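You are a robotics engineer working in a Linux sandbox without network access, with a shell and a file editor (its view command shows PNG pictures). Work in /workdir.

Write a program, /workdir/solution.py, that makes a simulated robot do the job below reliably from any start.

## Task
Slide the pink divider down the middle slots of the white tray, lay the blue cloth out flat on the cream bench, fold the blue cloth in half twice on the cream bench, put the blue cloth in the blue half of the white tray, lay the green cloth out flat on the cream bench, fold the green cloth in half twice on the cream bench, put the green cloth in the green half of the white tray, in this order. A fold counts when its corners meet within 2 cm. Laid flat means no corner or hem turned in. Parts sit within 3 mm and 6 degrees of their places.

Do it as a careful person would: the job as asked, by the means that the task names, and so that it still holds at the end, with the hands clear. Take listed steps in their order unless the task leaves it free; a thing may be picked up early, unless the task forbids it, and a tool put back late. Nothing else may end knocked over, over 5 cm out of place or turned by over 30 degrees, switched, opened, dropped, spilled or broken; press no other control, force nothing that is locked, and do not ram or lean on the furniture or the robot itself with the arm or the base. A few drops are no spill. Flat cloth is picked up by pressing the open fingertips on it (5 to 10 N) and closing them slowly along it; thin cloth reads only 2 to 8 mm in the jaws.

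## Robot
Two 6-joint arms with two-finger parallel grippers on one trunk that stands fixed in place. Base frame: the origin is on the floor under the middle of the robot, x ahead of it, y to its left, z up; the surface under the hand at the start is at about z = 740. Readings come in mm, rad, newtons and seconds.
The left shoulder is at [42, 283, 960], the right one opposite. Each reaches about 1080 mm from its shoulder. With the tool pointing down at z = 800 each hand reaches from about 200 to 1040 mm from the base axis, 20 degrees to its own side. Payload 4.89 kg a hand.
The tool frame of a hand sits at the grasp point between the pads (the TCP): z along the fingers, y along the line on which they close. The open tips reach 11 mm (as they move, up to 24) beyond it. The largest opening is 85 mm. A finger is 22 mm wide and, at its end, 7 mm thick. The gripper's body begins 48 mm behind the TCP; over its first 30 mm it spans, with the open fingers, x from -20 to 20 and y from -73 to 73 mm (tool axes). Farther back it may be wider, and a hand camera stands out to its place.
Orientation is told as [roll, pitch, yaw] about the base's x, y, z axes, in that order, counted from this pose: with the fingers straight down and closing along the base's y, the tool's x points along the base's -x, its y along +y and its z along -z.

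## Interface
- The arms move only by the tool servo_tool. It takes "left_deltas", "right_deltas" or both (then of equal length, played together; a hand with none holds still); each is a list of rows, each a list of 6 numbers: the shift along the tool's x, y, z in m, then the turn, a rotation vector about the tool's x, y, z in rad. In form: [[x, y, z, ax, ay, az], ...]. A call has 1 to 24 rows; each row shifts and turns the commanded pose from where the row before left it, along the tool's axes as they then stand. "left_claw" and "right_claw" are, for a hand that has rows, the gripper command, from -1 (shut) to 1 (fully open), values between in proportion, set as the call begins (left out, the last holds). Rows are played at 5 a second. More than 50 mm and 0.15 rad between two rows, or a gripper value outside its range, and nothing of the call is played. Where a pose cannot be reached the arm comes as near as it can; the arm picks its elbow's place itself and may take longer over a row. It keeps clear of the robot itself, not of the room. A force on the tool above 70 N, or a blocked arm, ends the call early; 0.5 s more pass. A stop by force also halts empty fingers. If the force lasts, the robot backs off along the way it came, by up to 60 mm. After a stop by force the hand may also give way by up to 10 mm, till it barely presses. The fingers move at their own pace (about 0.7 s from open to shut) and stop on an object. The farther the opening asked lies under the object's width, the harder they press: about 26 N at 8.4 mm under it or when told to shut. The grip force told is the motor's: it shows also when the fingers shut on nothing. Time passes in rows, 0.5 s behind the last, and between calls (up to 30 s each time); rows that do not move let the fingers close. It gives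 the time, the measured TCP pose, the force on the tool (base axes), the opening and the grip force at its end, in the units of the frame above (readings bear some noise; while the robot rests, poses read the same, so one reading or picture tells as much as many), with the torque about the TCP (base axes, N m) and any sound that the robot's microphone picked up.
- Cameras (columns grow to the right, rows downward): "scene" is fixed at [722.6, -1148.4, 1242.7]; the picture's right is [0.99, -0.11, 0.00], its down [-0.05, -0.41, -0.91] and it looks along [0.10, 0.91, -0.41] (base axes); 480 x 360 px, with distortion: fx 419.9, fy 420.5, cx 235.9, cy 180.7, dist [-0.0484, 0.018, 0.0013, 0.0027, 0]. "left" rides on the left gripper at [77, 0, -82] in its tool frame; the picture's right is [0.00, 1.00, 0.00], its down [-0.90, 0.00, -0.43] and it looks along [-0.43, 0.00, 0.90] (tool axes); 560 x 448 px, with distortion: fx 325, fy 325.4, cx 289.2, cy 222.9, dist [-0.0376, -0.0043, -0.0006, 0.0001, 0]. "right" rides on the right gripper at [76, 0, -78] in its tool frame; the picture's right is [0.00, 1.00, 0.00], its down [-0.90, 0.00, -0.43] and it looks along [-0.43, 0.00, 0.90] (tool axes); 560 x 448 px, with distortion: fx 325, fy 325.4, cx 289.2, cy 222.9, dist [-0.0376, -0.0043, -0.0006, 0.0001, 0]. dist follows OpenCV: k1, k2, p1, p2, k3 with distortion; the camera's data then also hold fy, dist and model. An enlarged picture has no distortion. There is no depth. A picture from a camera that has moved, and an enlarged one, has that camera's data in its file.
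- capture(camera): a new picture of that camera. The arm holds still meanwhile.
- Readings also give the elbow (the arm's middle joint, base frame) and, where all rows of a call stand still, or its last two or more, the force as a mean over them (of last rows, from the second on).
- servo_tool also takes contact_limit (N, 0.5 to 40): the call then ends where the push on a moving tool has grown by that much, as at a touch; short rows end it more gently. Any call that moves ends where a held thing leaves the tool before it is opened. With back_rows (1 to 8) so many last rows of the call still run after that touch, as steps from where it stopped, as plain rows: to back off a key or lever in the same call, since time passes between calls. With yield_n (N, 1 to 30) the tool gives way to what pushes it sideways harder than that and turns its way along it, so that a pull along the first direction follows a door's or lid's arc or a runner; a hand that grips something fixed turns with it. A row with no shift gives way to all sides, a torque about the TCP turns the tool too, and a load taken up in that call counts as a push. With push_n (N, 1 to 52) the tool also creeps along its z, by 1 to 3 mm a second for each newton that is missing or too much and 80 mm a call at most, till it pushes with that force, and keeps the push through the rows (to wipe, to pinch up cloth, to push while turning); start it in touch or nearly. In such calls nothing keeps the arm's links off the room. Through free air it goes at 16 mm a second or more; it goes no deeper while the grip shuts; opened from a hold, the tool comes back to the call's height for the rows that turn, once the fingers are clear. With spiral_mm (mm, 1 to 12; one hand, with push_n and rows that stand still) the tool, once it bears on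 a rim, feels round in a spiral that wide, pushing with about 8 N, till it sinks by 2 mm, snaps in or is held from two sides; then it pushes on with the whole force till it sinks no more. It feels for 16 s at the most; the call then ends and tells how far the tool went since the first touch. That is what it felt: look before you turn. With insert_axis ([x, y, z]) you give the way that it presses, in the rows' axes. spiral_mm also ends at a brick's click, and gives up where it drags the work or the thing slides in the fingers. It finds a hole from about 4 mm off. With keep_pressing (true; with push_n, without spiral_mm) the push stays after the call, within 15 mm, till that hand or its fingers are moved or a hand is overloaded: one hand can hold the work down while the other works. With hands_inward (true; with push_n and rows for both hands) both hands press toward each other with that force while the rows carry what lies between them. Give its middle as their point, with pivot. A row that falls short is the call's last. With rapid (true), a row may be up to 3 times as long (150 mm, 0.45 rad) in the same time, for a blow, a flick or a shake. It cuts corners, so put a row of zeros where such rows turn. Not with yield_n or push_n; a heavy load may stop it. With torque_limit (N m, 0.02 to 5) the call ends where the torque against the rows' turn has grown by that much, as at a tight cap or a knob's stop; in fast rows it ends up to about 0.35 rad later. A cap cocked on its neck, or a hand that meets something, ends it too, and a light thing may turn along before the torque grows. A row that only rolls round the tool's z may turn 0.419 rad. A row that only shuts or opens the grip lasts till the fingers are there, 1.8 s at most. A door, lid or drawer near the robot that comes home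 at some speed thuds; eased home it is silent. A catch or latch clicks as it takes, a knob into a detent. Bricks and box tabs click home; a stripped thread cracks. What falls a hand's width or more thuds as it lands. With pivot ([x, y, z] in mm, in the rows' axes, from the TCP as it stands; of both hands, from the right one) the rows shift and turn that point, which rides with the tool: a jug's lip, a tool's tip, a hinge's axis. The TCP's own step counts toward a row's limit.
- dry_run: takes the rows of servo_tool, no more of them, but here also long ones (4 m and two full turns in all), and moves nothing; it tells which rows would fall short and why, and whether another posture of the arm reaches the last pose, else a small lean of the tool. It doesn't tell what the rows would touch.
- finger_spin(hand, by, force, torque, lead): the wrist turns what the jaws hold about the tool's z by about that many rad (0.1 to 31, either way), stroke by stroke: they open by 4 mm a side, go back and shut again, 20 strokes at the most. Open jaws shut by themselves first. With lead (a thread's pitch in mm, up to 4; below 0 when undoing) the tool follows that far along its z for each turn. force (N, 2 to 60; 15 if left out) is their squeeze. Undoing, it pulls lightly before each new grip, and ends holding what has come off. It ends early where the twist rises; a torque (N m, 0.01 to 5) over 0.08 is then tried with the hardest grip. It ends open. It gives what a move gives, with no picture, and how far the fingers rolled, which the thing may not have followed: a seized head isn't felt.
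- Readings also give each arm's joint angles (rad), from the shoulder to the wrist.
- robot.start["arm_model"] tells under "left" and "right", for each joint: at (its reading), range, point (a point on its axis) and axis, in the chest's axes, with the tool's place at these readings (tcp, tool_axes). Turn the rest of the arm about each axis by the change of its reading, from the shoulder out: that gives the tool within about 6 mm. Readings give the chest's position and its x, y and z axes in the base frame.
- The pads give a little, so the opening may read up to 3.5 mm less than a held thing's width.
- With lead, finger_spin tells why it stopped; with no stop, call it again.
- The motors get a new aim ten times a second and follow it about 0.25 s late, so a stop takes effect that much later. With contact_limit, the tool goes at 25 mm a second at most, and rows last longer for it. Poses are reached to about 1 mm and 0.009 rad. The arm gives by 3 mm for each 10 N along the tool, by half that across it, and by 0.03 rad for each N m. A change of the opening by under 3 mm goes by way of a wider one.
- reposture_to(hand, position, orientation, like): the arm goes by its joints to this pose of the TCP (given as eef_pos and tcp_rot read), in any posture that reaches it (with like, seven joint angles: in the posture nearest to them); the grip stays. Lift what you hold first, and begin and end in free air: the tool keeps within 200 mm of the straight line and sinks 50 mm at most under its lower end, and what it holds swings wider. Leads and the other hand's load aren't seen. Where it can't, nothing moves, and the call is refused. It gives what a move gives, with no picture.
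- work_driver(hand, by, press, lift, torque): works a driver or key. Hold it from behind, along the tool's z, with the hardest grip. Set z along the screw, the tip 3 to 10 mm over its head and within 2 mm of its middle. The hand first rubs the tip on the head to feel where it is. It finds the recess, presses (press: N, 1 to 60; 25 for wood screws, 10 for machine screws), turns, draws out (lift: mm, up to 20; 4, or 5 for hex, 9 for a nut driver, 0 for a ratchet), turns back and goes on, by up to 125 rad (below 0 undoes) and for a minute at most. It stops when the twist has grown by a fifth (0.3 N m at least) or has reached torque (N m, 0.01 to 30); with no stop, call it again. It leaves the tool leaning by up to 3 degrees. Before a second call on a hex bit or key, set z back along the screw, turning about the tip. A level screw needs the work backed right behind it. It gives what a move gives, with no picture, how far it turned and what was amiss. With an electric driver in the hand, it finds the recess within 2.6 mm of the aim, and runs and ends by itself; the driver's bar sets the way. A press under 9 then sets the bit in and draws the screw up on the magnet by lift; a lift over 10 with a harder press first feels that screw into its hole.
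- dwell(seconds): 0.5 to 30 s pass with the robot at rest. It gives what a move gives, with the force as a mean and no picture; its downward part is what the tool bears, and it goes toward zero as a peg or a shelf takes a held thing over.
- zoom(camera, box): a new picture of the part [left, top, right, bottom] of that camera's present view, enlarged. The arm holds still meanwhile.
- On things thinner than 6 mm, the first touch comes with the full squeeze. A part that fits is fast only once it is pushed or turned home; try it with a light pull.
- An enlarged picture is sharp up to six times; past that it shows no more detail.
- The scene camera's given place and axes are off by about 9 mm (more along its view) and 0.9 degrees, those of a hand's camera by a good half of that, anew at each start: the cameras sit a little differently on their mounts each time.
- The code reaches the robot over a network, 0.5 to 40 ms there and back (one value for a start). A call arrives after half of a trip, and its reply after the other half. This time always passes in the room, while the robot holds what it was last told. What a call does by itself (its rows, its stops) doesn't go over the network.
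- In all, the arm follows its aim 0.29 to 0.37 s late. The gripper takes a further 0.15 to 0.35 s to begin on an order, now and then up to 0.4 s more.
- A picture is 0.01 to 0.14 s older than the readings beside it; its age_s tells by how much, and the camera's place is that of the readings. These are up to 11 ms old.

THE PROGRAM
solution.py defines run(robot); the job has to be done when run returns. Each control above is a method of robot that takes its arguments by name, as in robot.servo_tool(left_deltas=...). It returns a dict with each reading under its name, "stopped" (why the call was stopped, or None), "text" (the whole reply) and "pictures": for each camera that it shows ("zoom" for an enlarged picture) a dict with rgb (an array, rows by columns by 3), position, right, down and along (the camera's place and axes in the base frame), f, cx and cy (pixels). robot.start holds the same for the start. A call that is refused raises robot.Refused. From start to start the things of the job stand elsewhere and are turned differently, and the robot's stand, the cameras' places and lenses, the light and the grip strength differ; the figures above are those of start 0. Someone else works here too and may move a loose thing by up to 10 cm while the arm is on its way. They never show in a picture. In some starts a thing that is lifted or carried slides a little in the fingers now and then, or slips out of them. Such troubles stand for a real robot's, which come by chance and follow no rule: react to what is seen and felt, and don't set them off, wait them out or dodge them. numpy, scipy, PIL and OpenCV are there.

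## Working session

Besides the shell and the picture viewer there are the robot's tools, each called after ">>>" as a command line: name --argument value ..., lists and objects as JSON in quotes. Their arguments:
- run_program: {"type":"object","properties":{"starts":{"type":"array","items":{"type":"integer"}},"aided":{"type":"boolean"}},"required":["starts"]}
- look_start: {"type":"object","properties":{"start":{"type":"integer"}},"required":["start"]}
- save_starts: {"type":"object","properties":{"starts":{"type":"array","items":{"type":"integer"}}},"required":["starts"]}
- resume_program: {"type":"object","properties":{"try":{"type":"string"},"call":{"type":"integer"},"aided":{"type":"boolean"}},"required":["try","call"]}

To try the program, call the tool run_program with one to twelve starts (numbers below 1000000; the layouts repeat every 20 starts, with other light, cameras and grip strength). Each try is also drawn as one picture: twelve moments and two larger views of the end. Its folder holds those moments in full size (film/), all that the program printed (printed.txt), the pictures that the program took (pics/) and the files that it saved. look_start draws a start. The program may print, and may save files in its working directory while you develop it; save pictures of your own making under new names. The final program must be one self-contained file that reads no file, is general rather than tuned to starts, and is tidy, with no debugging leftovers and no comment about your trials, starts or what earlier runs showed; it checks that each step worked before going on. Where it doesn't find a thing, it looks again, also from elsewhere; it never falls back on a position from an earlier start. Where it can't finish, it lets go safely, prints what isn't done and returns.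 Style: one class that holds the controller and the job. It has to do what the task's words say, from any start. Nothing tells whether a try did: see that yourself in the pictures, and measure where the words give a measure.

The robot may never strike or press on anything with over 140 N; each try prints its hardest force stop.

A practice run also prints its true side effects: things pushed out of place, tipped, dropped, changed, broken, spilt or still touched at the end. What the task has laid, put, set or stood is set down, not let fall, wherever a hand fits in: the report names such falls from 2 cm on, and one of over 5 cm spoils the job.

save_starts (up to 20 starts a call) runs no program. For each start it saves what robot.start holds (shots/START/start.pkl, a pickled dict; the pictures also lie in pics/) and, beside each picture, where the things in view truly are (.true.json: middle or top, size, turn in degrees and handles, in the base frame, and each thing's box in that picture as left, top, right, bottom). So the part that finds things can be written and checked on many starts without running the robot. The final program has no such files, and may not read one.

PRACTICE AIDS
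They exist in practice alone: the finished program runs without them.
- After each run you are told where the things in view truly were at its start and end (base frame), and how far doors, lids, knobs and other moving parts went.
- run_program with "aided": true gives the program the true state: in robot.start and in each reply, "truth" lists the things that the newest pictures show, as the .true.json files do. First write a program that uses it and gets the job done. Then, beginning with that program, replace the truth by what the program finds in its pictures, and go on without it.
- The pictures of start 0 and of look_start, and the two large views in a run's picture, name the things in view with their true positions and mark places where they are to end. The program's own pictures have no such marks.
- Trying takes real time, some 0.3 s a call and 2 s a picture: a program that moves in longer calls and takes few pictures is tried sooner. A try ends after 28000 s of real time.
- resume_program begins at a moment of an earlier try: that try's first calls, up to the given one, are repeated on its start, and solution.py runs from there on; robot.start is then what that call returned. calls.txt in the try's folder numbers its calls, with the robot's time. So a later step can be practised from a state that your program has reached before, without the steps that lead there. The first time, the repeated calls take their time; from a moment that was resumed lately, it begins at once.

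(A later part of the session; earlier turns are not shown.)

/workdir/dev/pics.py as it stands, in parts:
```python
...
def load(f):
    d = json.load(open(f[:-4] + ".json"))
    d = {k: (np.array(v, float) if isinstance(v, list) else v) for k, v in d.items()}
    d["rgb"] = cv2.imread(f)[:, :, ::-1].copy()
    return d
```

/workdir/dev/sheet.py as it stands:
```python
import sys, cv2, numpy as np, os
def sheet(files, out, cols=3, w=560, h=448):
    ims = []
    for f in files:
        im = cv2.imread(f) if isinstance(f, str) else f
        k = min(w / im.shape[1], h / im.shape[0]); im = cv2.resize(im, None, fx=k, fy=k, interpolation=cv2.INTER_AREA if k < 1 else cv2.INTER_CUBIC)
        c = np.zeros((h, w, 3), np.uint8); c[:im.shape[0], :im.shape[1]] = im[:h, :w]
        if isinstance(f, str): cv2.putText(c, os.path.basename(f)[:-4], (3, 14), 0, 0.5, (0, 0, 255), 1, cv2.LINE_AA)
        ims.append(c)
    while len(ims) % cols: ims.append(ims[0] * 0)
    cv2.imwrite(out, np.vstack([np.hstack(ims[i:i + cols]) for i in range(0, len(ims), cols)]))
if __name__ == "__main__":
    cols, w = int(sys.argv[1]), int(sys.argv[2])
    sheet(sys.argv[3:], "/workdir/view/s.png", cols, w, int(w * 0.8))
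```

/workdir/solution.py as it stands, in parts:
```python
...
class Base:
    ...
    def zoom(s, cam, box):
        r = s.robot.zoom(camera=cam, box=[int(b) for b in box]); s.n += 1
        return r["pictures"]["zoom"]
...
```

```bash
cd /workdir; cat > dev/core.py <<'EOF'
import cv2
import numpy as np
from scipy.ndimage import gaussian_filter1d, map_coordinates
from scipy.optimize import least_squares
from scipy.spatial.transform import Rotation

HANDS = ("left", "right")
SIDE = {"left": 1.0, "right": -1.0}
OTHER = {"left": "right", "right": "left"}
UP = np.array([0.0, 0.0, 1.0])
FINGERS_DOWN = np.diag([-1.0, 1.0, -1.0])
TIP = 24.0
OPEN = 85.0


def unit(v):
    return np.asarray(v, float) / max(np.linalg.norm(v), 1e-9)


def spin(axis, degrees):
    return Rotation.from_rotvec(unit(axis) * np.radians(degrees)).as_matrix()


def heading(v):
    return np.degrees(np.arctan2(v[1], v[0]))


def way(degrees):
    return np.array([np.cos(np.radians(degrees)), np.sin(np.radians(degrees)), 0.0])


def wrap(degrees, period=360.0, about=0.0):
    return about + (degrees - about + period / 2) % period - period / 2


def attitude(yaw=0.0, pitch=0.0, roll=0.0):
    return Rotation.from_euler("xyz", [roll, pitch, yaw], degrees=True).as_matrix() @ FINGERS_DOWN


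def colour_mask(rgb, colour):
    r, g, b = np.moveaxis(np.log(cv2.GaussianBlur(rgb.astype(np.float32), (0, 0), 0.7) + 4), 2, 0)
    if colour == "blue":
        return (b - r > 0.4) & (b - g > 0.12)
    if colour == "green":
        return (g - r > 0.22) & (g - b > 0.2)
    return (r - g > 0.5) & (b - g > -0.1)


class Job:
    def __init__(self, robot):
        self.robot = robot
        self.state = robot.start
        self.mount = {hand: np.zeros(6) for hand in HANDS}
        self.bench = 740.0

    def axes(self, hand):
        return Rotation.from_euler("xyz", self.state[hand + "_tcp_rot"]).as_matrix() @ FINGERS_DOWN

    def tip(self, hand):
        return np.array(self.state[hand + "_eef_pos"]) + TIP * self.axes(hand)[:, 2]

    def opening(self, hand):
        return self.state[hand + "_gripper_width"]

    def at(self, point, height=0.0):
        return np.array([point[0], point[1], self.bench + height])

    def servo(self, rows, jaws=None, **options):
        for hand, width in (jaws or {}).items():
            options[hand + "_claw"] = float(np.clip(2 * width / OPEN - 1, -1, 1))
        self.state = self.robot.servo_tool(**{h + "_deltas": r for h, r in rows.items()}, **options)
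        return not self.state["stopped"]

    def rows(self, paths, speed, ease):
        poses = {}
        count = max(len(path) for path in paths.values())
        for hand, path in paths.items():
            poses[hand] = [(self.tip(hand), self.axes(hand))]
            for point, axes in path + [(None, None)] * (count - len(path)):
                before = poses[hand][-1]
                poses[hand].append((before[0] if point is None else np.array(point, float), before[1] if axes is None else axes))
        lengths = np.full(count, 1e-6)
        for path in poses.values():
            for i, ((p, a), (q, b)) in enumerate(zip(path, path[1:])):
                shift = max(np.linalg.norm(q - p), np.linalg.norm(q - p - TIP * (b - a)[:, 2]))
                lengths[i] = max(lengths[i], 5 * shift / speed, Rotation.from_matrix(a.T @ b).magnitude() / 0.145)
        ends = np.r_[0, np.cumsum(lengths)]
        ramp = [0.25, 0.55, 0.85] if ease else []
        steps = np.array(ramp + [1.0] * int(np.ceil(max(ends[-1] - 2 * sum(ramp), 0))) + ramp[::-1])
        marks = np.interp(np.r_[0, np.cumsum(steps)] / steps.sum() * ends[-1], ends, np.arange(count + 1))
        rows = {}
        for hand, path in poses.items():
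            track = []
            for mark in marks:
                i = min(int(mark), count - 1)
                (p, a), (q, b) = path[i], path[i + 1]
                axes = a @ Rotation.from_rotvec(Rotation.from_matrix(a.T @ b).as_rotvec() * (mark - i)).as_matrix()
                track.append((p + (q - p) * (mark - i) - TIP * axes[:, 2], axes))
            rows[hand] = [np.r_[a.T @ (q - p) / 1000, Rotation.from_matrix(a.T @ b).as_rotvec()].tolist()
                          for (p, a), (q, b) in zip(track, track[1:])]
        return rows

    def move(self, paths, speed=235.0, ease=False, rest=0, jaws=None, **options):
        paths = {h: p if isinstance(p, list) else [p] for h, p in paths.items()}
        for hand in jaws or {}:
            paths.setdefault(hand, [(None, None)])
        rows = {h: r + [[0.0] * 6] * rest for h, r in self.rows(paths, speed, ease).items()}
        for first in range(0, len(next(iter(rows.values()))), 24):
            if not self.servo({h: r[first:first + 24] for h, r in rows.items()}, jaws, **options):
                return False
        return True

    def set_jaws(self, jaws, rest=4, **options):
        return self.servo({h: [[0.0] * 6] * rest for h in jaws}, jaws, **options)

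    def look(self, hand):
        reply = self.robot.capture(camera=hand)
        return dict(reply["pictures"][hand], hand=hand)

    def camera(self, pic, mount=None):
        mount = self.mount.get(pic["hand"], np.zeros(6)) if mount is None else mount
        axes = np.stack([pic["right"], pic["down"], pic["along"]], 1)
        return pic["position"] + axes @ mount[:3], axes @ Rotation.from_rotvec(mount[3:]).as_matrix()

    def project(self, pic, points, mount=None):
        place, axes = self.camera(pic, mount)
        q = (points - place) @ axes
        x, y = np.moveaxis(np.clip(q[..., :2] / np.maximum(q[..., 2:], 1e-3), -1.4, 1.4), -1, 0)
        k1, k2, p1, p2, k3 = pic.get("dist", np.zeros(5))
        r = x * x + y * y
        s = 1 + r * (k1 + r * (k2 + r * k3))
        u = x * s + 2 * p1 * x * y + p2 * (r + 2 * x * x)
        v = y * s + p1 * (r + 2 * y * y) + 2 * p2 * x * y
        return np.stack([pic["f"] * u + pic["cx"], pic.get("fy", pic["f"]) * v + pic["cy"]], -1)

    def plan_view(self, pic, origin, shape, step=1.0):
        grid = np.stack([*np.indices(shape) * step, np.zeros(shape)], -1) + origin
        uv = self.project(pic, grid).astype(np.float32)
        return cv2.remap(pic["rgb"], uv[..., 0], uv[..., 1], cv2.INTER_LINEAR)

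    def outline(self, pic, colour, near, radius=300):
        origin = self.at(near, 1.0) - [radius, radius, 0]
        view = self.plan_view(pic, origin, (2 * radius, 2 * radius))
        contours, _ = cv2.findContours(colour_mask(view, colour).astype(np.uint8), cv2.RETR_EXTERNAL, cv2.CHAIN_APPROX_NONE)
        contours = [c for c in contours if cv2.contourArea(c) > 300]
        best = max(contours, key=lambda c: cv2.pointPolygonTest(c, (radius, radius), True))
        ring = gaussian_filter1d(best[:, 0, ::-1].astype(float), 1.0, axis=0, mode="wrap") + origin[:2]
        ring = np.vstack([ring, ring[:1]])
        run = np.r_[0, np.cumsum(np.linalg.norm(np.diff(ring, axis=0), axis=1))]
        return np.stack([np.interp(np.arange(0, run[-1], 1.0), run, ring[:, k]) for k in (0, 1)], 1)
EOF
cat > dev/harness.py <<'EOF'

import time, os, re, pickle
np.set_printoptions(precision=1, suppress=True, linewidth=220)
class Spy:
    def __init__(s, robot):
        s.r = robot; s.start = robot.start; s.Refused = robot.Refused; s.n = 0; s.t0 = time.time(); s.truth = {}; s.eat(robot.start)
        s.f = open("log.txt", "w"); s.rec = open("rec.pkl", "wb")
    def eat(s, r):
        for t in r.get("truth") or []: s.truth[t["name"]] = t
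        if "time_s" in r: s.t = r["time_s"]
    def __getattr__(s, name):
        def call(**kw):
            r = getattr(s.r, name)(**kw); s.n += 1; s.eat(r)
            pickle.dump((s.n, name, kw, {k: v for k, v in r.items() if k != "pictures"}, {c: dict(p, rgb=None) for c, p in r.get("pictures", {}).items()}), s.rec); s.rec.flush()
            return r
        return call
class Dev(Job):
    def __init__(s, robot):
        super().__init__(Spy(robot))
        m = re.search(r"start(\d+)", os.getcwd()); s.no = int(m.group(1)) if m else 0
        s.sc = robot.start.get("pictures", {}).get("scene")
    def log(s, *a):
        print(f"[{s.robot.n} {s.robot.t:.0f}s w{time.time()-s.robot.t0:.0f}]", *a, file=s.robot.f, flush=True)
    def note(s, tag="", hands=HANDS):
        r = s.state
        s.log(tag, *[f"{h[0]}:{s.tip(h)} F{np.array(r.get(h+'_mean force', r[h+'_ft_force']))} w{r[h+'_gripper_width']} g{r[h+'_grip_force']}" for h in hands], (r["stopped"] or "")[:90])
    def own(s, colour):
        t = s.robot.truth.get(colour + " cloth")
        return None if t is None else np.array(t["own_corners"])
    def show(s, colour, tag=""):
        t = s.robot.truth.get(colour + " cloth")
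        if t:
            c = s.own(colour); s.log("  TRUE", tag, c.astype(int).tolist(), t["lies_open"], t["top_z"], np.linalg.norm(c - np.roll(c, -1, 0), axis=1))
    def scene(s, p, size=400):
        if s.sc is None: s.sc = s.robot.capture(camera="scene")["pictures"]["scene"]
        c = s.sc
        d = np.array(p) - c["position"]; z = d @ c["along"]
        u, v = c["cx"] + c["f"] * (d @ c["right"]) / z, c["cy"] + c["f"] * (d @ c["down"]) / z
        r = c["f"] * size / 2 / z
        try: s.robot.zoom(camera="scene", box=[int(x) for x in (max(0, u - r * 1.25), max(0, v - r), min(480, u + r * 1.25), min(360, v + r))])
        except s.robot.Refused as e: s.log("zoom refused", e)
EOF
cat > dev/ex.py <<'EOF'
class Ex(Dev):
    def over(s, hand, p, h=400, yaw=0, pitch=14, more={}, **kw):
        R = attitude(yaw, pitch)
        cam = s.at(p, h) - way(yaw) * h * np.tan(np.radians(25.4 - pitch - 14))
        s.move({hand: (cam - R @ np.array([77, 0, -80 - TIP]), R), **more}, rest=1, **kw)
        return s.look(hand)
    def inward(s, pic, colour, c):
        ring = s.outline(pic, colour, c); i = np.argmin(np.linalg.norm(ring - c[:2], axis=1)); n = len(ring)
        ks = range(i - 8, i + 9)
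        i = min(ks, key=lambda k: np.linalg.norm(ring[(k + 10) % n] - ring[(k - 10) % n])) % n
        d = unit(unit(ring[(i + 22) % n] - ring[i]) + unit(ring[(i - 22) % n] - ring[i]))
        return np.r_[d, 0]
    def pinch(s, spots, gap=22, force=7, mode="push"):
        s.move({h: [(s.at(p, 70), R), (s.at(p, 9), R)] for h, (p, R) in spots.items()}, jaws={h: gap for h in spots})
        if mode == "push":
            s.move({h: (s.at(p, 1), R) for h, (p, R) in spots.items()}, speed=25); s.note("down", spots)
            s.set_jaws({h: 0 for h in spots}, rest=3, push_n=force)
        else:
            s.move({h: (s.at(p, 1 - 0.3 * force), R) for h, (p, R) in spots.items()}, speed=25); s.note("down", spots)
            s.set_jaws({h: 0 for h in spots}, rest=6)
        s.note("pinch", spots)
EOF
cat > dev/e4.py <<'EOF'
def run(robot):
    s = Ex(robot); v = [16, 3, 6, 18].index(s.no)
    col = "blue"
    c = s.own(col)
    s.log(s.robot.dry_run(left_deltas=[[0, -0.2, 0, 0, 0, 0], [0, -0.2, 0, 0, 0, 0]], right_deltas=[[0, 0.1, 0, 0, 0, 0], [0, 0, 0, 0, 0, 0]]))
    pic = s.over("left", c.mean(0)); d = s.inward(pic, col, c[3])
    kind = v % 2; mode = "push" if v < 2 else "plain"
    def spot(c, d, about):
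        return (c + d * (24, 22)[kind], attitude(wrap(heading(d) + (90, 0)[kind], 180, about)))
    s.pinch({"left": spot(c[3], d, -20)}, mode=mode); s.look("left")
    turn = wrap(-90 - heading(d))
    s.log("d", heading(d), turn)
    s.move({"left": [(s.at(s.tip("left"), 380), None), ([620, -120, 740 + 380], spin(UP, turn) @ s.axes("left"))]}, ease=True, rest=3); s.note("hang"); s.show(col)
    s.scene([620, -120, 930], 450)
    s.move({"left": [([620, -120, 740 + 300], None), ([620, 60, 740 + 100], None), ([620, 230, 740 + 30], None)]}, speed=170, ease=True); s.show(col, "kite")
    pic = s.over("right", [620, 0], yaw=20)
    c = s.own(col); ring = s.outline(pic, col, c.mean(0))
    dist = [np.linalg.norm(ring - c[k, :2], axis=1).min() + c[k, 2] - 741 for k in (0, 2)]; s.log(dist)
    k = (0, 2)[int(np.argmin(dist))]
    d = s.inward(pic, col, c[k]); s.log("d", heading(d))
    s.move({"left": (None, spin([1, 0, 0], -20) @ s.axes("left"))})
    s.pinch({"right": spot(c[k], d, 20)}, mode=mode); s.look("right")
    L = (215, 0, 165)[k]
    RL, RR = attitude(-90, 15), attitude(90, 15)
    s.move({"left": [(s.at(s.tip("left"), 200), None), ([750, -50 + L / 2 - 15, 1060], RL)], "right": [(s.at(s.tip("right"), 200), None), ([750, -50 - L / 2 + 15, 1060], RR)]}, ease=True, rest=3); s.note("up"); s.show(col)
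    for i in range(12):
        s.move({h: (s.tip(h) + [0, 3.5 * SIDE[h], 0], None) for h in HANDS}, rest=3); s.note(f"pull {np.linalg.norm(s.tip('left')-s.tip('right')):.0f}")
        if s.state["right_mean force"][1] - s.state["left_mean force"][1] > 3: break
    s.show(col); s.scene([750, -50, 950], 400)
    H = (200, 0, 250)[k]
    y = {h: s.tip(h)[1] - SIDE[h] for h in HANDS}
    s.move({h: [([750, y[h], 740 + H], None), ([660, y[h], 740 + H * .55], None), ([560, y[h], 740 + 40], None), ([500, y[h], 740 + 6], None)] for h in HANDS}, speed=150, ease=True); s.show(col, "laid")
    s.set_jaws({h: 30 for h in HANDS}); s.look("left")
    s.move({h: (s.at(s.tip(h), 80), None) for h in HANDS}); s.show(col, "free")
    s.over("right", [610, -50], more={"left": ([500, 300, 1000], attitude())}); s.show(col, "end")
EOF
cat > dev/mk.sh <<'EOF'
#!/bin/bash
cd /workdir; cat dev/core.py dev/harness.py dev/ex.py $1 > solution.py; python3 -m py_compile solution.py; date
EOF
cat > dev/last.sh <<'EOF'
#!/bin/bash
# usage: last.sh cols width [grep] -> logs of newest batch and a sheet
cd /workdir; n=$(ls runs | tail -1 | cut -d_ -f1); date
for d in runs/${n}_*; do echo "== $d"; grep -E "${3:-.}" $d/log.txt | cut -c1-${4:-230}; done
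python3 dev/sheet.py ${1:-4} ${2:-400} $(ls runs/${n}_*/pics/*.png | grep -v /000_)
EOF
chmod +x dev/*.sh; dev/mk.sh dev/e4.py
```

```text
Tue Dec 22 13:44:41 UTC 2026
```

>>> run_program --starts '[16,3,6,18]' --aided true

```text
start 16: the program ran to its end; ended at 63 s after 38 calls; force stops 0; side effects: none; picture: runs/005_start16/film.png
truly, at the start (base frame, mm): pink divider middle [868.0, -56.0, 769.0], turned -105.0 degrees; blue cloth middle [591.0, 192.0, 758.0], its own corners [[541.0, 290.0, 742.0], [538.0, 196.0, 741.0], [584.0, 94.0, 741.0], [669.0, 233.0, 742.0]], 31% lying open; cream bench top [768.0, -76.0, 740.0], turned -90.0 degrees; blue half of the white tray top [582.0, -386.0, 743.0], turned -90.0 degrees; green cloth middle [808.0, 245.0, 755.0], its own corners [[793.0, 214.0, 745.0], [809.0, 119.0, 741.0], [855.0, 172.0, 741.0], [855.0, 357.0, 741.0]], 37% lying open; green half of the white tray top [774.0, -386.0, 743.0], turned -90.0 degrees; white cloth tray middle [678.0, -386.0, 758.0], turned -90.0 degrees
truly, at the end (base frame, mm): pink divider middle [868.0, -56.0, 769.0], turned -105.0 degrees; blue cloth middle [645.0, 135.0, 753.0], its own corners [[668.0, 0.0, 743.0], [686.0, 111.0, 740.0], [661.0, 103.0, 741.0], [517.0, 132.0, 755.0]], 41% lying open; cream bench top [768.0, -76.0, 740.0], turned -90.0 degrees; blue half of the white tray top [582.0, -386.0, 743.0], turned -90.0 degrees; green cloth middle [808.0, 245.0, 755.0], its own corners [[793.0, 213.0, 745.0], [809.0, 119.0, 741.0], [855.0, 172.0, 741.0], [855.0, 357.0, 741.0]], 37% lying open; green half of the white tray top [774.0, -386.0, 743.0], turned -90.0 degrees; wooden stand middle [868.0, -56.0, 749.0], turned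 -105.0 degrees; white cloth tray middle [678.0, -386.0, 758.0], turned -90.0 degrees

start 3: the program ran to its end; ended at 59 s after 38 calls; force stops 0; side effects: none; picture: runs/005_start3/film.png
truly, at the start (base frame, mm): pink divider middle [910.0, -86.0, 769.0], turned -82.0 degrees; blue cloth middle [591.0, 192.0, 758.0], its own corners [[541.0, 290.0, 742.0], [538.0, 196.0, 741.0], [584.0, 94.0, 741.0], [669.0, 233.0, 742.0]], 31% lying open; cream bench top [768.0, -76.0, 740.0], turned -90.0 degrees; blue half of the white tray top [582.0, -386.0, 743.0], turned -90.0 degrees; green cloth middle [808.0, 245.0, 755.0], its own corners [[793.0, 214.0, 745.0], [809.0, 119.0, 741.0], [855.0, 172.0, 741.0], [855.0, 357.0, 741.0]], 37% lying open; green half of the white tray top [774.0, -386.0, 743.0], turned -90.0 degrees; white cloth tray middle [678.0, -386.0, 758.0], turned -90.0 degrees; wooden stand middle [910.0, -86.0, 749.0], turned -82.0 degrees; orange club t-shirt middle [671.0, 648.0, 785.0], its own corners (two of the hem, then the upper outer ends) [[630.0, 577.0, 742.0], [656.0, 616.0, 741.0], [789.0, 590.0, 745.0], [702.0, 583.0, 744.0]], the middle of its top edge [697.0, 646.0, 841.0], 14% lying open
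truly, at the end (base frame, mm): pink divider middle [910.0, -86.0, 769.0], turned -82.0 degrees; blue cloth middle [594.0, 189.0, 755.0], its own corners [[539.0, 282.0, 743.0], [542.0, 199.0, 741.0], [589.0, 91.0, 741.0], [679.0, 237.0, 743.0]], 32% lying open; cream bench top [768.0, -76.0, 740.0], turned -90.0 degrees; blue half of the white tray top [582.0, -386.0, 743.0], turned -90.0 degrees; green cloth middle [808.0, 245.0, 755.0], its own corners [[793.0, 214.0, 745.0], [809.0, 119.0, 741.0], [855.0, 172.0, 741.0], [855.0, 357.0, 741.0]], 37% lying open; green half of the white tray top [774.0, -386.0, 743.0], turned -90.0 degrees; wooden stand middle [910.0, -86.0, 749.0], turned -82.0 degrees; white cloth tray middle [678.0, -386.0, 758.0], turned -90.0 degrees

start 6: the program ran to its end; ended at 61 s after 37 calls; force stops 0; side effects: none; picture: runs/005_start6/film.png
truly, at the start (base frame, mm): pink divider middle [834.0, 20.0, 769.0], turned -71.0 degrees; blue cloth middle [591.0, 192.0, 758.0], its own corners [[541.0, 290.0, 742.0], [538.0, 196.0, 741.0], [584.0, 94.0, 741.0], [669.0, 233.0, 742.0]], 31% lying open; cream bench top [768.0, -76.0, 740.0], turned -90.0 degrees; blue half of the white tray top [582.0, -386.0, 743.0], turned -90.0 degrees; green cloth middle [808.0, 245.0, 755.0], its own corners [[793.0, 214.0, 745.0], [809.0, 119.0, 741.0], [855.0, 172.0, 741.0], [855.0, 357.0, 741.0]], 37% lying open; green half of the white tray top [774.0, -386.0, 743.0], turned -90.0 degrees; white cloth tray middle [678.0, -386.0, 758.0], turned -90.0 degrees; wooden stand middle [834.0, 20.0, 749.0], turned -71.0 degrees
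truly, at the end (base frame, mm): pink divider middle [834.0, 20.0, 769.0], turned -71.0 degrees; blue cloth middle [621.0, 140.0, 758.0], its own corners [[695.0, 163.0, 741.0], [634.0, 166.0, 740.0], [683.0, 92.0, 749.0], [520.0, 137.0, 760.0]], 21% lying open; cream bench top [768.0, -76.0, 740.0], turned -90.0 degrees; blue half of the white tray top [582.0, -386.0, 743.0], turned -90.0 degrees; green cloth middle [808.0, 245.0, 755.0], its own corners [[793.0, 214.0, 745.0], [809.0, 119.0, 741.0], [855.0, 172.0, 741.0], [855.0, 357.0, 741.0]], 37% lying open; green half of the white tray top [774.0, -386.0, 743.0], turned -90.0 degrees; wooden stand middle [834.0, 20.0, 749.0], turned -71.0 degrees; white cloth tray middle [678.0, -386.0, 758.0], turned -90.0 degrees

start 18: the program ran to its end; ended at 60 s after 37 calls; force stops 2, the hardest at 93 N; side effects: none; picture: runs/005_start18/film.png
truly, at the start (base frame, mm): pink divider middle [857.0, 8.0, 769.0], turned -75.0 degrees; blue cloth middle [591.0, 192.0, 758.0], its own corners [[541.0, 289.0, 742.0], [538.0, 195.0, 741.0], [585.0, 93.0, 741.0], [669.0, 233.0, 742.0]], 31% lying open; cream bench top [768.0, -76.0, 740.0], turned -90.0 degrees; blue half of the white tray top [582.0, -386.0, 743.0], turned -90.0 degrees; green cloth middle [808.0, 244.0, 755.0], its own corners [[793.0, 214.0, 745.0], [809.0, 119.0, 741.0], [855.0, 172.0, 741.0], [855.0, 356.0, 741.0]], 37% lying open; green half of the white tray top [774.0, -386.0, 743.0], turned -90.0 degrees; white cloth tray middle [678.0, -386.0, 758.0], turned -90.0 degrees; wooden stand middle [857.0, 8.0, 749.0], turned -75.0 degrees
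truly, at the end (base frame, mm): pink divider middle [857.0, 8.0, 769.0], turned -75.0 degrees; blue cloth middle [592.0, 192.0, 758.0], its own corners [[540.0, 288.0, 742.0], [538.0, 195.0, 741.0], [585.0, 93.0, 741.0], [678.0, 234.0, 743.0]], 31% lying open; cream bench top [768.0, -76.0, 740.0], turned -90.0 degrees; blue half of the white tray top [582.0, -386.0, 743.0], turned -90.0 degrees; green cloth middle [808.0, 244.0, 755.0], its own corners [[793.0, 214.0, 745.0], [809.0, 119.0, 741.0], [855.0, 172.0, 741.0], [855.0, 356.0, 741.0]], 37% lying open; green half of the white tray top [774.0, -386.0, 743.0], turned -90.0 degrees; wooden stand middle [857.0, 8.0, 749.0], turned -75.0 degrees
```

```bash
cd /workdir; dev/last.sh 8 245; head -1 runs/005_start16/log.txt | cut -c1-900
```

```text
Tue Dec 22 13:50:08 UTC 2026
== runs/005_start16
[1 0s w0] {'stopped': None, 'text': 'left hand would fall short: row 2 (row 2: the arm would meet the other arm; short by 41.0 mm and 0.0 rad; another posture of the arm reaches the last pose)', 'left hand would fall short': 'row 
[5 4s w8] down l:[657.5 212.9 741.6] F[-0.1  0.5 -0.8] w22.0 g0.1 
[6 6s w15] pinch l:[657.7 212.9 741.3] F[-1.3  0.2  6.8] w1.3 g41.7 
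[7 6s w18] d -118.95889373964265 28.958893739642633
[8 11s w38] hang l:[ 619.1 -119.5 1118.4] F[-0.2 -0.3 -0. ] w1.3 g41.9 r:[ 605.6 -326.7  990.8] F[ 0.2 -0.2 -0.1] w85.4 g0.2 
[8 11s w38]   TRUE  [[599, -154, 899], [617, -115, 774], [694, -75, 891], [615, -105, 1113]] 0.17 1128.0 [132.2 145.7 237.5 220.1]
[10 16s w60]   TRUE kite [[571, 6, 741], [637, -25, 744], [599, 60, 741], [611, 242, 757]] 0.51 784.0 [ 73.   93.2 183.1 239.9]
[12 18s w70] [np.float64(46.66918462247713), np.float64(71.66841575146236)]
[12 18s w70] d -137.85421653385515
[15 23s w89] down r:[553.8 -10.3 741.2] F[-0.2  0.2 -0.3] w22.3 g0.0 
[16 29s w111] pinch r:[554.7 -10.1 741.3] F[-0.1  0.5  7. ] w0.0 g1.3 
[19 35s w134] up l:[ 726.5   76.3 1037.5] F[-0.  -0.  -0.2] w1.3 g41.5 r:[ 720.2 -121.  1036.8] F[0.1 0.1 0.1] w0.0 g0.0 
[19 35s w134]   TRUE  [[799, 95, 841], [686, 101, 744], [727, 52, 782], [737, 90, 1034]] 0.16 1052.0 [149.   74.3 255.  202.8]
[20 36s w139] pull 204 l:[ 726.7   79.3 1037.3] F[0.2 0.3 0.1] w1.3 g41.5 r:[ 720.2 -124.6 1037. ] F[-0.1 -0.  -0.2] w0.0 g0.0 
[21 38s w143] pull 211 l:[ 726.6   82.9 1038. ] F[ 0.   0.1 -0.3] w1.3 g41.6 r:[ 720.5 -128.1 1036.9] F[-0.1 -0.2  0.1] w0.0 g0.2 
[22 39s w147] pull 218 l:[ 726.    86.4 1036.9] F[-0.1 -0.5 -0.1] w1.3 g41.8 r:[ 720.8 -131.5 1036.8] F[0.1 0.2 0.2] w0.0 g0.2 
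[23 41s w151] pull 225 l:[ 726.4   89.4 1036.9] F[ 0.2  0.1 -0.2] w1.3 g41.5 r:[ 720.9 -135.5 1037.8] F[-0.1 -0.   0.1] w0.0 g0.1 
[24 42s w156] pull 232 l:[ 726.2   92.8 1037.8] F[-0.1 -0.2  0. ] w1.3 g41.6 r:[ 719.7 -139.1 1037.6] F[ 0.1 -0.1  0.1] w0.0 g0.0 
[25 44s w161] pull 239 l:[ 726.9   96.6 1037.8] F[ 0.1  0.2 -0.2] w1.3 g41.9 r:[ 720.7 -142.  1036.5] F[-0.1 -0.1  0. ] w0.0 g0.1 
[26 45s w165] pull 246 l:[ 726.6  100.6 1037.7] F[ 0.  -0.2 -0.3] w1.3 g41.5 r:[ 721.  -145.8 1037.5] F[ 0.1 -0.  -0. ] w0.0 g0.1 
[27 47s w170] pull 254 l:[ 726.6  104.1 1037.2] F[-0.1 -0.1  0. ] w1.3 g41.8 r:[ 720.4 -150.2 1037.4] F[ 0.3 -0.   0.1] w0.0 g0.1 
[28 48s w174] pull 261 l:[ 726.9  106.9 1037.5] F[ 0.   0.1 -0.2] w1.3 g42.2 r:[ 720.6 -153.8 1037.4] F[ 0.1 -0.1 -0.1] w0.0 g0.2 
[29 50s w178] pull 268 l:[ 726.5  110.7 1038.2] F[-0.   0.1 -0.4] w1.3 g41.9 r:[ 720.9 -157.3 1037.5] F[ 0.2  0.3 -0.2] w0.0 g0.1 
[30 51s w183] pull 274 l:[ 726.4  114.3 1037.8] F[ 0.1 -0.  -0.2] w1.3 g42.4 r:[ 721.1 -159.5 1037.5] F[ 0.4 -0.  -0.1] w0.0 g0.1 
[31 53s w187] pull 281 l:[ 726.9  118.1 1036.9] F[ 0.1  0.1 -0.2] w1.3 g42.2 r:[ 721.1 -163.3 1037.1] F[ 0.1 -0.1 -0.1] w0.0 g0.0 
[31 53s w187]   TRUE  [[794, 125, 838], [696, 110, 744], [723, 97, 780], [737, 132, 1033]] 0.15 1051.0 [136.6  46.8 255.8 203.3]
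[33 57s w209]   TRUE laid [[668, 1, 743], [686, 111, 740], [661, 103, 741], [512, 132, 744]] 0.41 803.0 [111.5  26.3 151.8 203.7]
[36 60s w220]   TRUE free [[668, 0, 743], [686, 111, 740], [661, 103, 741], [517, 132, 755]] 0.41 803.0 [112.5  26.3 147.6 200.9]
[38 62s w225]   TRUE end [[668, 0, 743], [686, 111, 740], [661, 103, 741], [517, 132, 755]] 0.41 803.0 [112.5  26.3 147.6 200.9]
== runs/005_start18
[1 0s w0] {'stopped': None, 'text': 'every row is in reach', 'every row is in reach': '', 'truth': [{'name': 'pink divider', 'centre': [857.0, 8.0, 769.0], 'size': [178.0, 8.0, 50.0], 'yaw': -75.0, 'tilt': 0, 'foot_top_z': [744.0,
[5 5s w10] down l:[660.1 213.1 741.3] F[ 0.2 -1.4  3.8] w21.9 g0.5 
[6 12s w38] pinch l:[660.2 212.9 741.3] F[-0.1 -0.1  4. ] w0.3 g1.0 
[7 12s w40] d -118.01402023911896 28.014020239118963
[8 17s w47] hang l:[ 620.  -119.1 1120.9] F[ 0.  -0.5 -0.1] w0.0 g0.0 r:[ 526.4 -192.1 1031.9] F[-0.3 -0.   0.1] w85.3 g0.1 
[8 17s w47]   TRUE  [[540, 288, 742], [538, 195, 741], [585, 93, 741], [678, 234, 743]] 0.31 794.0 [ 93.  112.3 168.9 148.2]
[10 21s w55]   TRUE kite [[540, 288, 742], [538, 195, 741], [585, 93, 741], [678, 234, 743]] 0.31 794.0 [ 93.  112.3 168.9 148.2]
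[12 23s w62] [np.float64(1.7404172804039035), np.float64(1.754786554639736)]
[12 23s w62] d -65.32059101532123
[15 28s w76] down r:[589.4 200.7 877.5] F[-0.5 -5.9  2.3] w21.5 g0.2 stopped in row 4 (left hand): the force on the tool passed its limit at 77 N (the readings
[16 30s w81] pinch r:[590.6 199.9 879. ] F[ 0.3 -1.7  0.3] w0.0 g21.6 
[18 32s w86] up l:[610.7 248.6 844.3] F[-1.7  4.8 -3.8] w0.0 g0.0 r:[596.6 202.  957.9] F[ 2.4 -2.   2.4] w8.4 g1.4 stopped in row 6 (right hand): the force on the tool passed its limit at 93 N (the reading
[18 32s w86]   TRUE  [[540, 288, 742], [538, 195, 741], [585, 93, 741], [678, 234, 743]] 0.31 794.0 [ 93.  112.3 168.9 148.2]
[19 34s w89] pull 123 l:[610.4 248.8 846.9] F[-0.3  0.7 -2.8] w0.0 g0.0 r:[595.1 198.3 958.5] F[ 0.  -0.6  2.5] w0.0 g0.1 
[20 35s w91] pull 125 l:[610.2 251.7 847.2] F[ 0.  -0.2 -1.5] w0.0 g0.0 r:[595.3 194.7 957.1] F[-0.1  0.3  1.1] w0.0 g0.1 
[21 36s w92] pull 128 l:[610.2 255.3 847.7] F[ 0.3 -0.2 -0.1] w0.0 g0.2 r:[595.2 191.2 957.2] F[-0.2  0.1 -0.1] w0.0 g0.0 
[22 38s w94] pull 131 l:[610.3 258.9 847.5] F[-0.3 -0.1 -0.1] w0.0 g0.0 r:[594.6 188.3 957.3] F[ 0.1 -0.2 -0.1] w0.0 g0.2 
[23 39s w96] pull 135 l:[611.7 262.5 847.6] F[ 0.3 -0.1 -0.1] w0.0 g0.1 r:[595.2 184.3 956.5] F[ 0.   0.1 -0.1] w0.0 g0.2 
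[24 41s w98] pull 139 l:[610.4 265.7 847.6] F[0.1 0.1 0. ] w0.0 g0.1 r:[595.1 180.6 956.6] F[ 0.  -0.   0.2] w0.0 g0.1 
[25 42s w100] pull 144 l:[610.4 269.3 847.5] F[-0.2  0.1  0.3] w0.0 g0.0 r:[595.1 177.1 957.5] F[ 0.  -0.2  0.1] w0.0 g0.0 
[26 44s w102] pull 149 l:[611.2 273.7 847.6] F[ 0.1  0.1 -0. ] w0.0 g0.0 r:[596.  173.9 957.7] F[ 0.1 -0.1  0.2] w0.0 g0.1 
[27 45s w104] pull 153 l:[611.2 277.2 847.7] F[-0.1  0.  -0. ] w0.0 g0.0 r:[595.8 170.2 956.4] F[0.1 0.  0.1] w0.0 g0.0 
[28 46s w106] pull 159 l:[610.5 280.5 847.4] F[ 0.1 -0.3  0.2] w0.0 g0.1 r:[596.  166.7 956.9] F[ 0.3 -0.1  0.2] w0.0 g0.0 
[29 48s w107] pull 164 l:[610.9 283.3 846.5] F[0.  0.2 0.2] w0.0 g0.2 r:[595.7 163.  957.3] F[-0.1  0.1 -0.1] w0.0 g0.0 
[30 49s w109] pull 169 l:[611.4 287.6 847.6] F[0.  0.  0.1] w0.0 g0.1 r:[596.6 159.6 957. ] F[-0.  -0.1 -0.2] w0.0 g0.1 
[30 49s w109]   TRUE  [[540, 288, 742], [538, 195, 741], [585, 93, 741], [678, 234, 743]] 0.31 794.0 [ 93.  112.3 168.9 148.2]
[32 54s w117]   TRUE laid [[540, 288, 742], [538, 195, 741], [585, 93, 741], [678, 234, 743]] 0.31 794.0 [ 93.  112.3 168.9 148.2]
[35 57s w122]   TRUE free [[540, 288, 742], [538, 195, 741], [585, 93, 741], [678, 234, 743]] 0.31 794.0 [ 93.  112.3 168.9 148.2]
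[37 60s w127]   TRUE end [[540, 288, 742], [538, 195, 741], [585, 93, 741], [678, 234, 743]] 0.31 794.0 [ 93.  112.3 168.9 148.2]
== runs/005_start3
[1 0s w0] {'stopped': None, 'text': 'every row is in reach', 'every row is in reach': '', 'truth': [{'name': 'pink divider', 'centre': [910.0, -86.0, 769.0], 'size': [178.0, 8.0, 50.0], 'yaw': -82.0, 'tilt': 0, 'foot_top_z': [744.
[5 5s w9] down l:[659.  214.2 741.6] F[-0.3 -0.5  0.6] w22.6 g0.0 
[6 7s w15] pinch l:[659.6 214.1 741.3] F[-1.   0.5  7.4] w0.0 g25.5 
[7 7s w17] d -118.19378919724583 28.19378919724585
[8 12s w24] hang l:[ 618.7 -121.3 1115.2] F[-0.1 -0.3 -0.1] w0.0 g25.8 r:[ 682.4 -298.3 1000.9] F[ 0.2  0.1 -0. ] w85.1 g0.0 
[8 12s w24]   TRUE  [[540, 288, 742], [538, 196, 741], [584, 94, 741], [677, 236, 742]] 0.32 794.0 [ 92.  111.9 169.7 146.5]
[10 16s w31]   TRUE kite [[540, 288, 742], [538, 196, 741], [584, 94, 741], [677, 236, 742]] 0.32 794.0 [ 92.  111.9 169.7 146.5]
[12 18s w36] [np.float64(2.260122779276003), np.float64(0.5173704932227565)]
[12 18s w36] d 31.004558111897328
[15 23s w49] down r:[603.5 105.3 741.8] F[-0.5 -0.3  2.3] w22.4 g0.2 
[16 25s w59] pinch r:[603.9 105.9 741.5] F[0.2 0.5 6.8] w0.0 g28.8 
[19 30s w70] up l:[674.2 145.6 989.1] F[ 1.3 -1.3  0.1] w0.0 g25.9 r:[669.1  -0.7 991.7] F[-0.1 -0.2  0.8] w0.0 g28.9 
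[19 30s w70]   TRUE  [[537, 283, 741], [540, 195, 741], [589, 91, 741], [679, 237, 742]] 0.32 793.0 [ 88.1 115.  171.5 149.3]
[20 31s w72] pull 154 l:[674.3 148.8 989. ] F[ 0.1 -0.1 -0.1] w0.0 g26.2 r:[669.5  -5.  991.5] F[-0.2 -0.1 -0.1] w0.0 g28.7 
[21 32s w74] pull 161 l:[674.1 152.1 989.3] F[0.1 0.1 0.1] w0.0 g26.0 r:[668.7  -9.  991.6] F[-0.1 -0.1 -0.1] w0.0 g29.1 
[22 34s w76] pull 168 l:[673.7 155.2 988.9] F[ 0.2 -0.  -0.2] w0.0 g25.9 r:[668.3 -12.4 992.4] F[0.  0.1 0.1] w0.0 g28.0 
[23 35s w79] pull 174 l:[673.5 158.2 988. ] F[-0.2  0.1  0. ] w0.0 g26.2 r:[668.4 -15.6 992.4] F[0.  0.2 0.1] w0.0 g28.9 
[24 37s w81] pull 181 l:[673.7 162.5 989.2] F[-0.1  0.4 -0.1] w0.0 g25.4 r:[668.6 -18.8 992.6] F[-0.2  0.1  0.2] w0.0 g29.3 
[25 38s w83] pull 189 l:[674.6 166.3 988.1] F[ 0.1 -0.1 -0. ] w0.0 g25.9 r:[667.8 -22.2 992.6] F[ 0.3 -0.2  0. ] w0.0 g29.1 
[26 40s w85] pull 195 l:[674.1 169.1 988.2] F[ 0.1  0.1 -0.2] w0.0 g26.2 r:[667.5 -25.9 992.5] F[ 0.  -0.1  0.1] w0.0 g28.5 
[27 41s w87] pull 203 l:[674.4 173.9 988.4] F[ 0.2  0.1 -0.2] w0.0 g26.1 r:[667.6 -29.1 992.3] F[-0.   0.1 -0.1] w0.0 g29.4 
[28 42s w89] pull 210 l:[675.1 177.4 989.2] F[0.3 0.4 0.1] w0.0 g25.8 r:[667.7 -32.2 992.6] F[ 0.1 -0.1  0.2] w0.0 g28.5 
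[29 44s w91] pull 217 l:[674.7 180.5 989.2] F[0.  0.1 0. ] w0.0 g25.8 r:[667.6 -36.2 992.4] F[-0.1 -0.1  0.3] w0.0 g29.1 
[30 45s w93] pull 224 l:[674.1 184.2 989.1] F[0.1 0.2 0.2] w0.0 g25.6 r:[667.7 -39.7 992.6] F[ 0.2 -0.2 -0. ] w0.0 g29.4 
[31 47s w96] pull 232 l:[674.  187.5 989. ] F[-0.1 -0.  -0.1] w0.0 g25.2 r:[666.6 -44.3 992.4] F[ 0.1 -0.3 -0. ] w0.0 g28.8 
[31 47s w96]   TRUE  [[537, 283, 741], [540, 195, 741], [589, 91, 741], [679, 237, 742]] 0.32 793.0 [ 88.1 115.  171.5 149.3]
[33 51s w105]   TRUE laid [[537, 283, 741], [540, 195, 741], [589, 91, 741], [679, 237, 742]] 0.32 793.0 [ 88.1 115.  171.5 149.3]
[36 54s w116]   TRUE free [[539, 282, 743], [542, 199, 741], [589, 91, 741], [679, 237, 743]] 0.32 792.0 [ 83.1 117.8 171.5 147.1]
[38 59s w123]   TRUE end [[539, 282, 743], [542, 199, 741], [589, 91, 741], [679, 237, 743]] 0.32 792.0 [ 83.1 117.8 171.5 147.1]
== runs/005_start6
[1 0s w0] {'stopped': None, 'text': 'left hand would fall short: row 2 (row 2: the arm would meet the other arm; short by 60.0 mm and 0.0 rad; another posture of the arm reaches the last pose)', 'left hand would fall short': 'row 
[5 4s w8] down l:[657.5 211.8 741.4] F[0.3 0.  2.8] w21.5 g0.3 
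[6 7s w16] pinch l:[657.  211.6 741.4] F[0.  0.1 4.2] w1.7 g25.0 
[7 7s w19] d -120.00642304594862 30.006423045948623
[8 12s w38] hang l:[ 620.5 -121.3 1118.3] F[-0.1 -0.1  0.1] w1.7 g24.8 r:[ 675.7 -301.4 1037.1] F[-0.  -0.1  0.1] w85.4 g0.1 
[8 12s w38]   TRUE  [[591, -148, 905], [606, -106, 776], [641, -93, 864], [611, -105, 1117]] 0.16 1129.0 [136.5  95.6 255.1 217.2]
[10 16s w58]   TRUE kite [[536, 8, 754], [636, -19, 744], [613, 54, 741], [610, 243, 759]] 0.51 786.0 [104.1  76.6 189.9 246.4]
[12 18s w68] [np.float64(18.857135498443768), np.float64(63.39285528358323)]
[12 18s w68] d 75.45689814185077
[15 23s w86] down r:[541.2  31.4 741.8] F[-1.1 -1.1  7.9] w22.6 g1.1 
[16 30s w115] pinch r:[541.4  31.7 741.8] F[ 0.1 -0.3  8.4] w1.6 g2.5 
[18 34s w134] up l:[ 725.4   78.7 1037.7] F[ 0.1  0.1 -0.1] w1.7 g24.5 r:[ 712.  -110.2 1034.7] F[-0.5 -0.5  0.1] w0.6 g0.1 
[18 34s w134]   TRUE  [[740, 146, 834], [711, 158, 741], [739, 65, 781], [738, 92, 1038]] 0.19 1052.0 [ 98.2 105.  258.4 211. ]
[19 35s w138] pull 196 l:[ 725.6   82.  1038.3] F[0.2 0.  0. ] w1.7 g24.7 r:[ 711.4 -113.5 1035. ] F[-0.  -0.2  0.2] w0.6 g0.1 
[20 36s w142] pull 203 l:[ 725.9   85.4 1038.3] F[ 0.2  0.2 -0.1] w1.7 g24.8 r:[ 711.  -116.8 1034.7] F[ 0.1 -0.1 -0.1] w0.6 g0.0 
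[21 38s w146] pull 210 l:[ 726.1   88.9 1038.2] F[-0.1 -0.  -0.1] w1.7 g24.7 r:[ 710.8 -120.8 1034.8] F[ 0.3 -0.1 -0.1] w0.6 g0.1 
[22 39s w150] pull 217 l:[ 725.3   92.  1037.9] F[ 0.1 -0.1 -0.3] w1.7 g24.8 r:[ 710.5 -124.2 1034.8] F[-0.1  0.1 -0. ] w0.6 g0.1 
[23 41s w154] pull 223 l:[ 725.5   95.4 1037.6] F[-0.3 -0.1  0. ] w1.7 g24.6 r:[ 711.4 -127.3 1034.8] F[ 0.1 -0.1 -0.1] w0.6 g0.1 
[24 42s w159] pull 231 l:[ 725.9   99.6 1038.5] F[ 0.1  0.2 -0. ] w1.7 g24.7 r:[ 711.  -130.5 1034.6] F[ 0.1 -0.1 -0.1] w0.6 g0.1 
[25 44s w164] pull 238 l:[ 725.7  102.9 1038.2] F[ 0.1  0.  -0.2] w1.7 g24.8 r:[ 710.7 -134.9 1034.8] F[-0.2 -0.2  0.1] w0.6 g0.0 
[26 45s w168] pull 245 l:[ 725.2  106.7 1038.3] F[ 0.  -0.1 -0.1] w1.7 g25.4 r:[ 711.5 -137.8 1034.4] F[ 0.2 -0.1 -0.1] w0.6 g0.0 
[27 46s w173] pull 251 l:[ 725.9  109.9 1038.1] F[ 0.   0.5 -0.1] w1.7 g25.0 r:[ 711.1 -141.  1034.4] F[-0.1 -0.3 -0.2] w0.6 g0.1 
[28 48s w177] pull 259 l:[ 725.8  113.4 1038.2] F[ 0.2 -0.1 -0.3] w1.7 g25.2 r:[ 710.8 -144.9 1035.6] F[ 0.2 -0.  -0.3] w0.6 g0.0 
[29 49s w182] pull 266 l:[ 725.2  117.1 1039.1] F[ 0.3 -0.1 -0.2] w1.7 g24.5 r:[ 710.7 -148.3 1035. ] F[ 0.1 -0.1 -0. ] w0.6 g0.2 
[30 51s w186] pull 272 l:[ 725.7  120.4 1038.8] F[-0.   0.2 -0.3] w1.7 g25.1 r:[ 711.2 -151.2 1034.9] F[-0.2 -0.2  0.2] w0.6 g0.0 
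[30 51s w186]   TRUE  [[723, 188, 835], [714, 167, 741], [748, 106, 783], [738, 134, 1040]] 0.16 1054.0 [ 96.7  81.5 258.7 212.5]
[32 55s w209]   TRUE laid [[692, 162, 741], [634, 166, 741], [682, 91, 749], [510, 134, 755]] 0.21 805.0 [ 58.1  89.4 177.4 184.7]
[35 58s w221]   TRUE free [[695, 163, 741], [634, 166, 740], [683, 92, 749], [520, 137, 760]] 0.21 806.0 [ 61.1  89.2 169.5 177.9]
[37 61s w226]   TRUE end [[695, 163, 741], [634, 166, 740], [683, 92, 749], [520, 137, 760]] 0.21 806.0 [ 61.1  89.2 169.5 177.9]
[1 0s w0] {'stopped': None, 'text': 'left hand would fall short: row 2 (row 2: the arm would meet the other arm; short by 41.0 mm and 0.0 rad; another posture of the arm reaches the last pose)', 'left hand would fall short': 'row 2 (row 2: the arm would meet the other arm; short by 41.0 mm and 0.0 rad; another posture of the arm reaches the last pose)', 'truth': [{'name': 'pink divider', 'centre': [868.0, -56.0, 769.0], 'size': [178.0, 8.0, 50.0], 'yaw': -105.0, 'tilt': 0, 'foot_top_z': [744.0, 794.0]}, {'name': 'blue cloth', 'centre': [591.0, 192.0, 758.0], 'corners': [[504.0, 197.0, 743.0], [645.0, 73.0, 770.0], [692.0, 172.0, 748.0], [570.0, 300.0, 745.0]], 'top_z': 796.0, 'own_corners': [[541.0, 290.0, 742.0], [538.0, 196.0, 741.0], [584.0, 94.0, 741.0], [669.0, 233.0, 742.0]], 'lies_open': 0.31}, {'name': 'cream bench', 'top': [768.0, -76.0, 740.0], 'size': [1098.0, 620.0], 'yaw': -
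```

View /workdir/view/s.png

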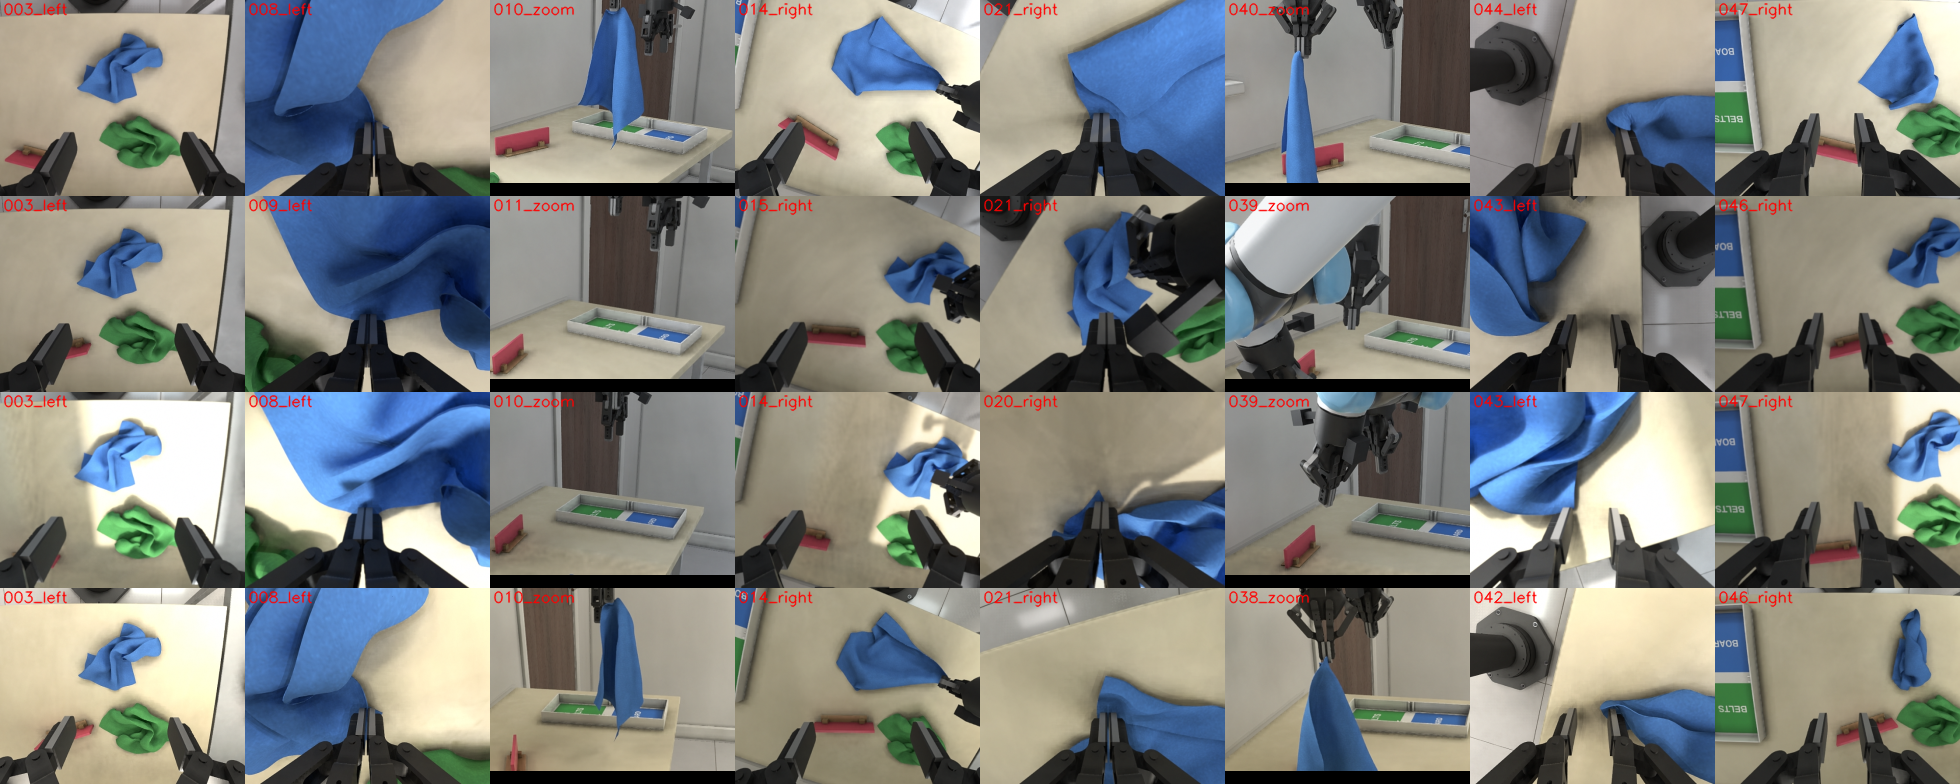

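```bash
cd /workdir; cat > dev/rec.py <<'EOF'
import pickle
def rec(d):
    out = []
    with open(d + "/rec.pkl", "rb") as f:
        while True:
            try: out.append(pickle.load(f))
            except Exception: return out
EOF
python3 -c "
import sys; sys.path.insert(0,'dev')
from rec import rec
for s in (16,18,3,6):
    t=0
    for n,name,kw,r,p in rec(f'runs/005_start{s}'):
        if name=='servo_tool':
            for h in ('left','right'):
                if kw.get(h+'_claw')==-1: print(s,n,round(r['time_s']-t,1),r[h+'_gripper_width'],r[h+'_grip_force'],[l for l in r['text'].split('\n') if not l.startswith(('left','right','chest','time'))])
            t=r['time_s']
"
```

```text
16 6 1.9 1.3 41.7 []
16 16 6.1 0.0 1.3 []
18 6 6.6 0.3 1.0 []
18 16 2.4 0.0 21.6 ['stops so far: 1, the hardest at 77 N']
3 6 1.6 0.0 25.5 []
3 16 2.2 0.0 28.8 []
6 6 2.2 1.7 25.0 []
6 16 6.6 1.6 2.5 []
```

```bash
cd /workdir; cat > dev/e5.py <<'EOF'
def run(robot):
    s = Ex(robot)
    s.move({"left": ([450, 420, 1000], attitude()), "right": ([750, -450, 830], attitude())}, jaws={"right": 0}, rest=2); s.scene([730, -450, 980], 340)
    s.move({"right": ([750, -450, 830], attitude(90))}, rest=2); s.scene([730, -450, 980], 340)
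    s.set_jaws({"right": 40}); s.scene([730, -450, 980], 340)
    s.scene([750, -450, 860], 100)
EOF
dev/mk.sh dev/e5.py
```

```text
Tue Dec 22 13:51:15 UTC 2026
```

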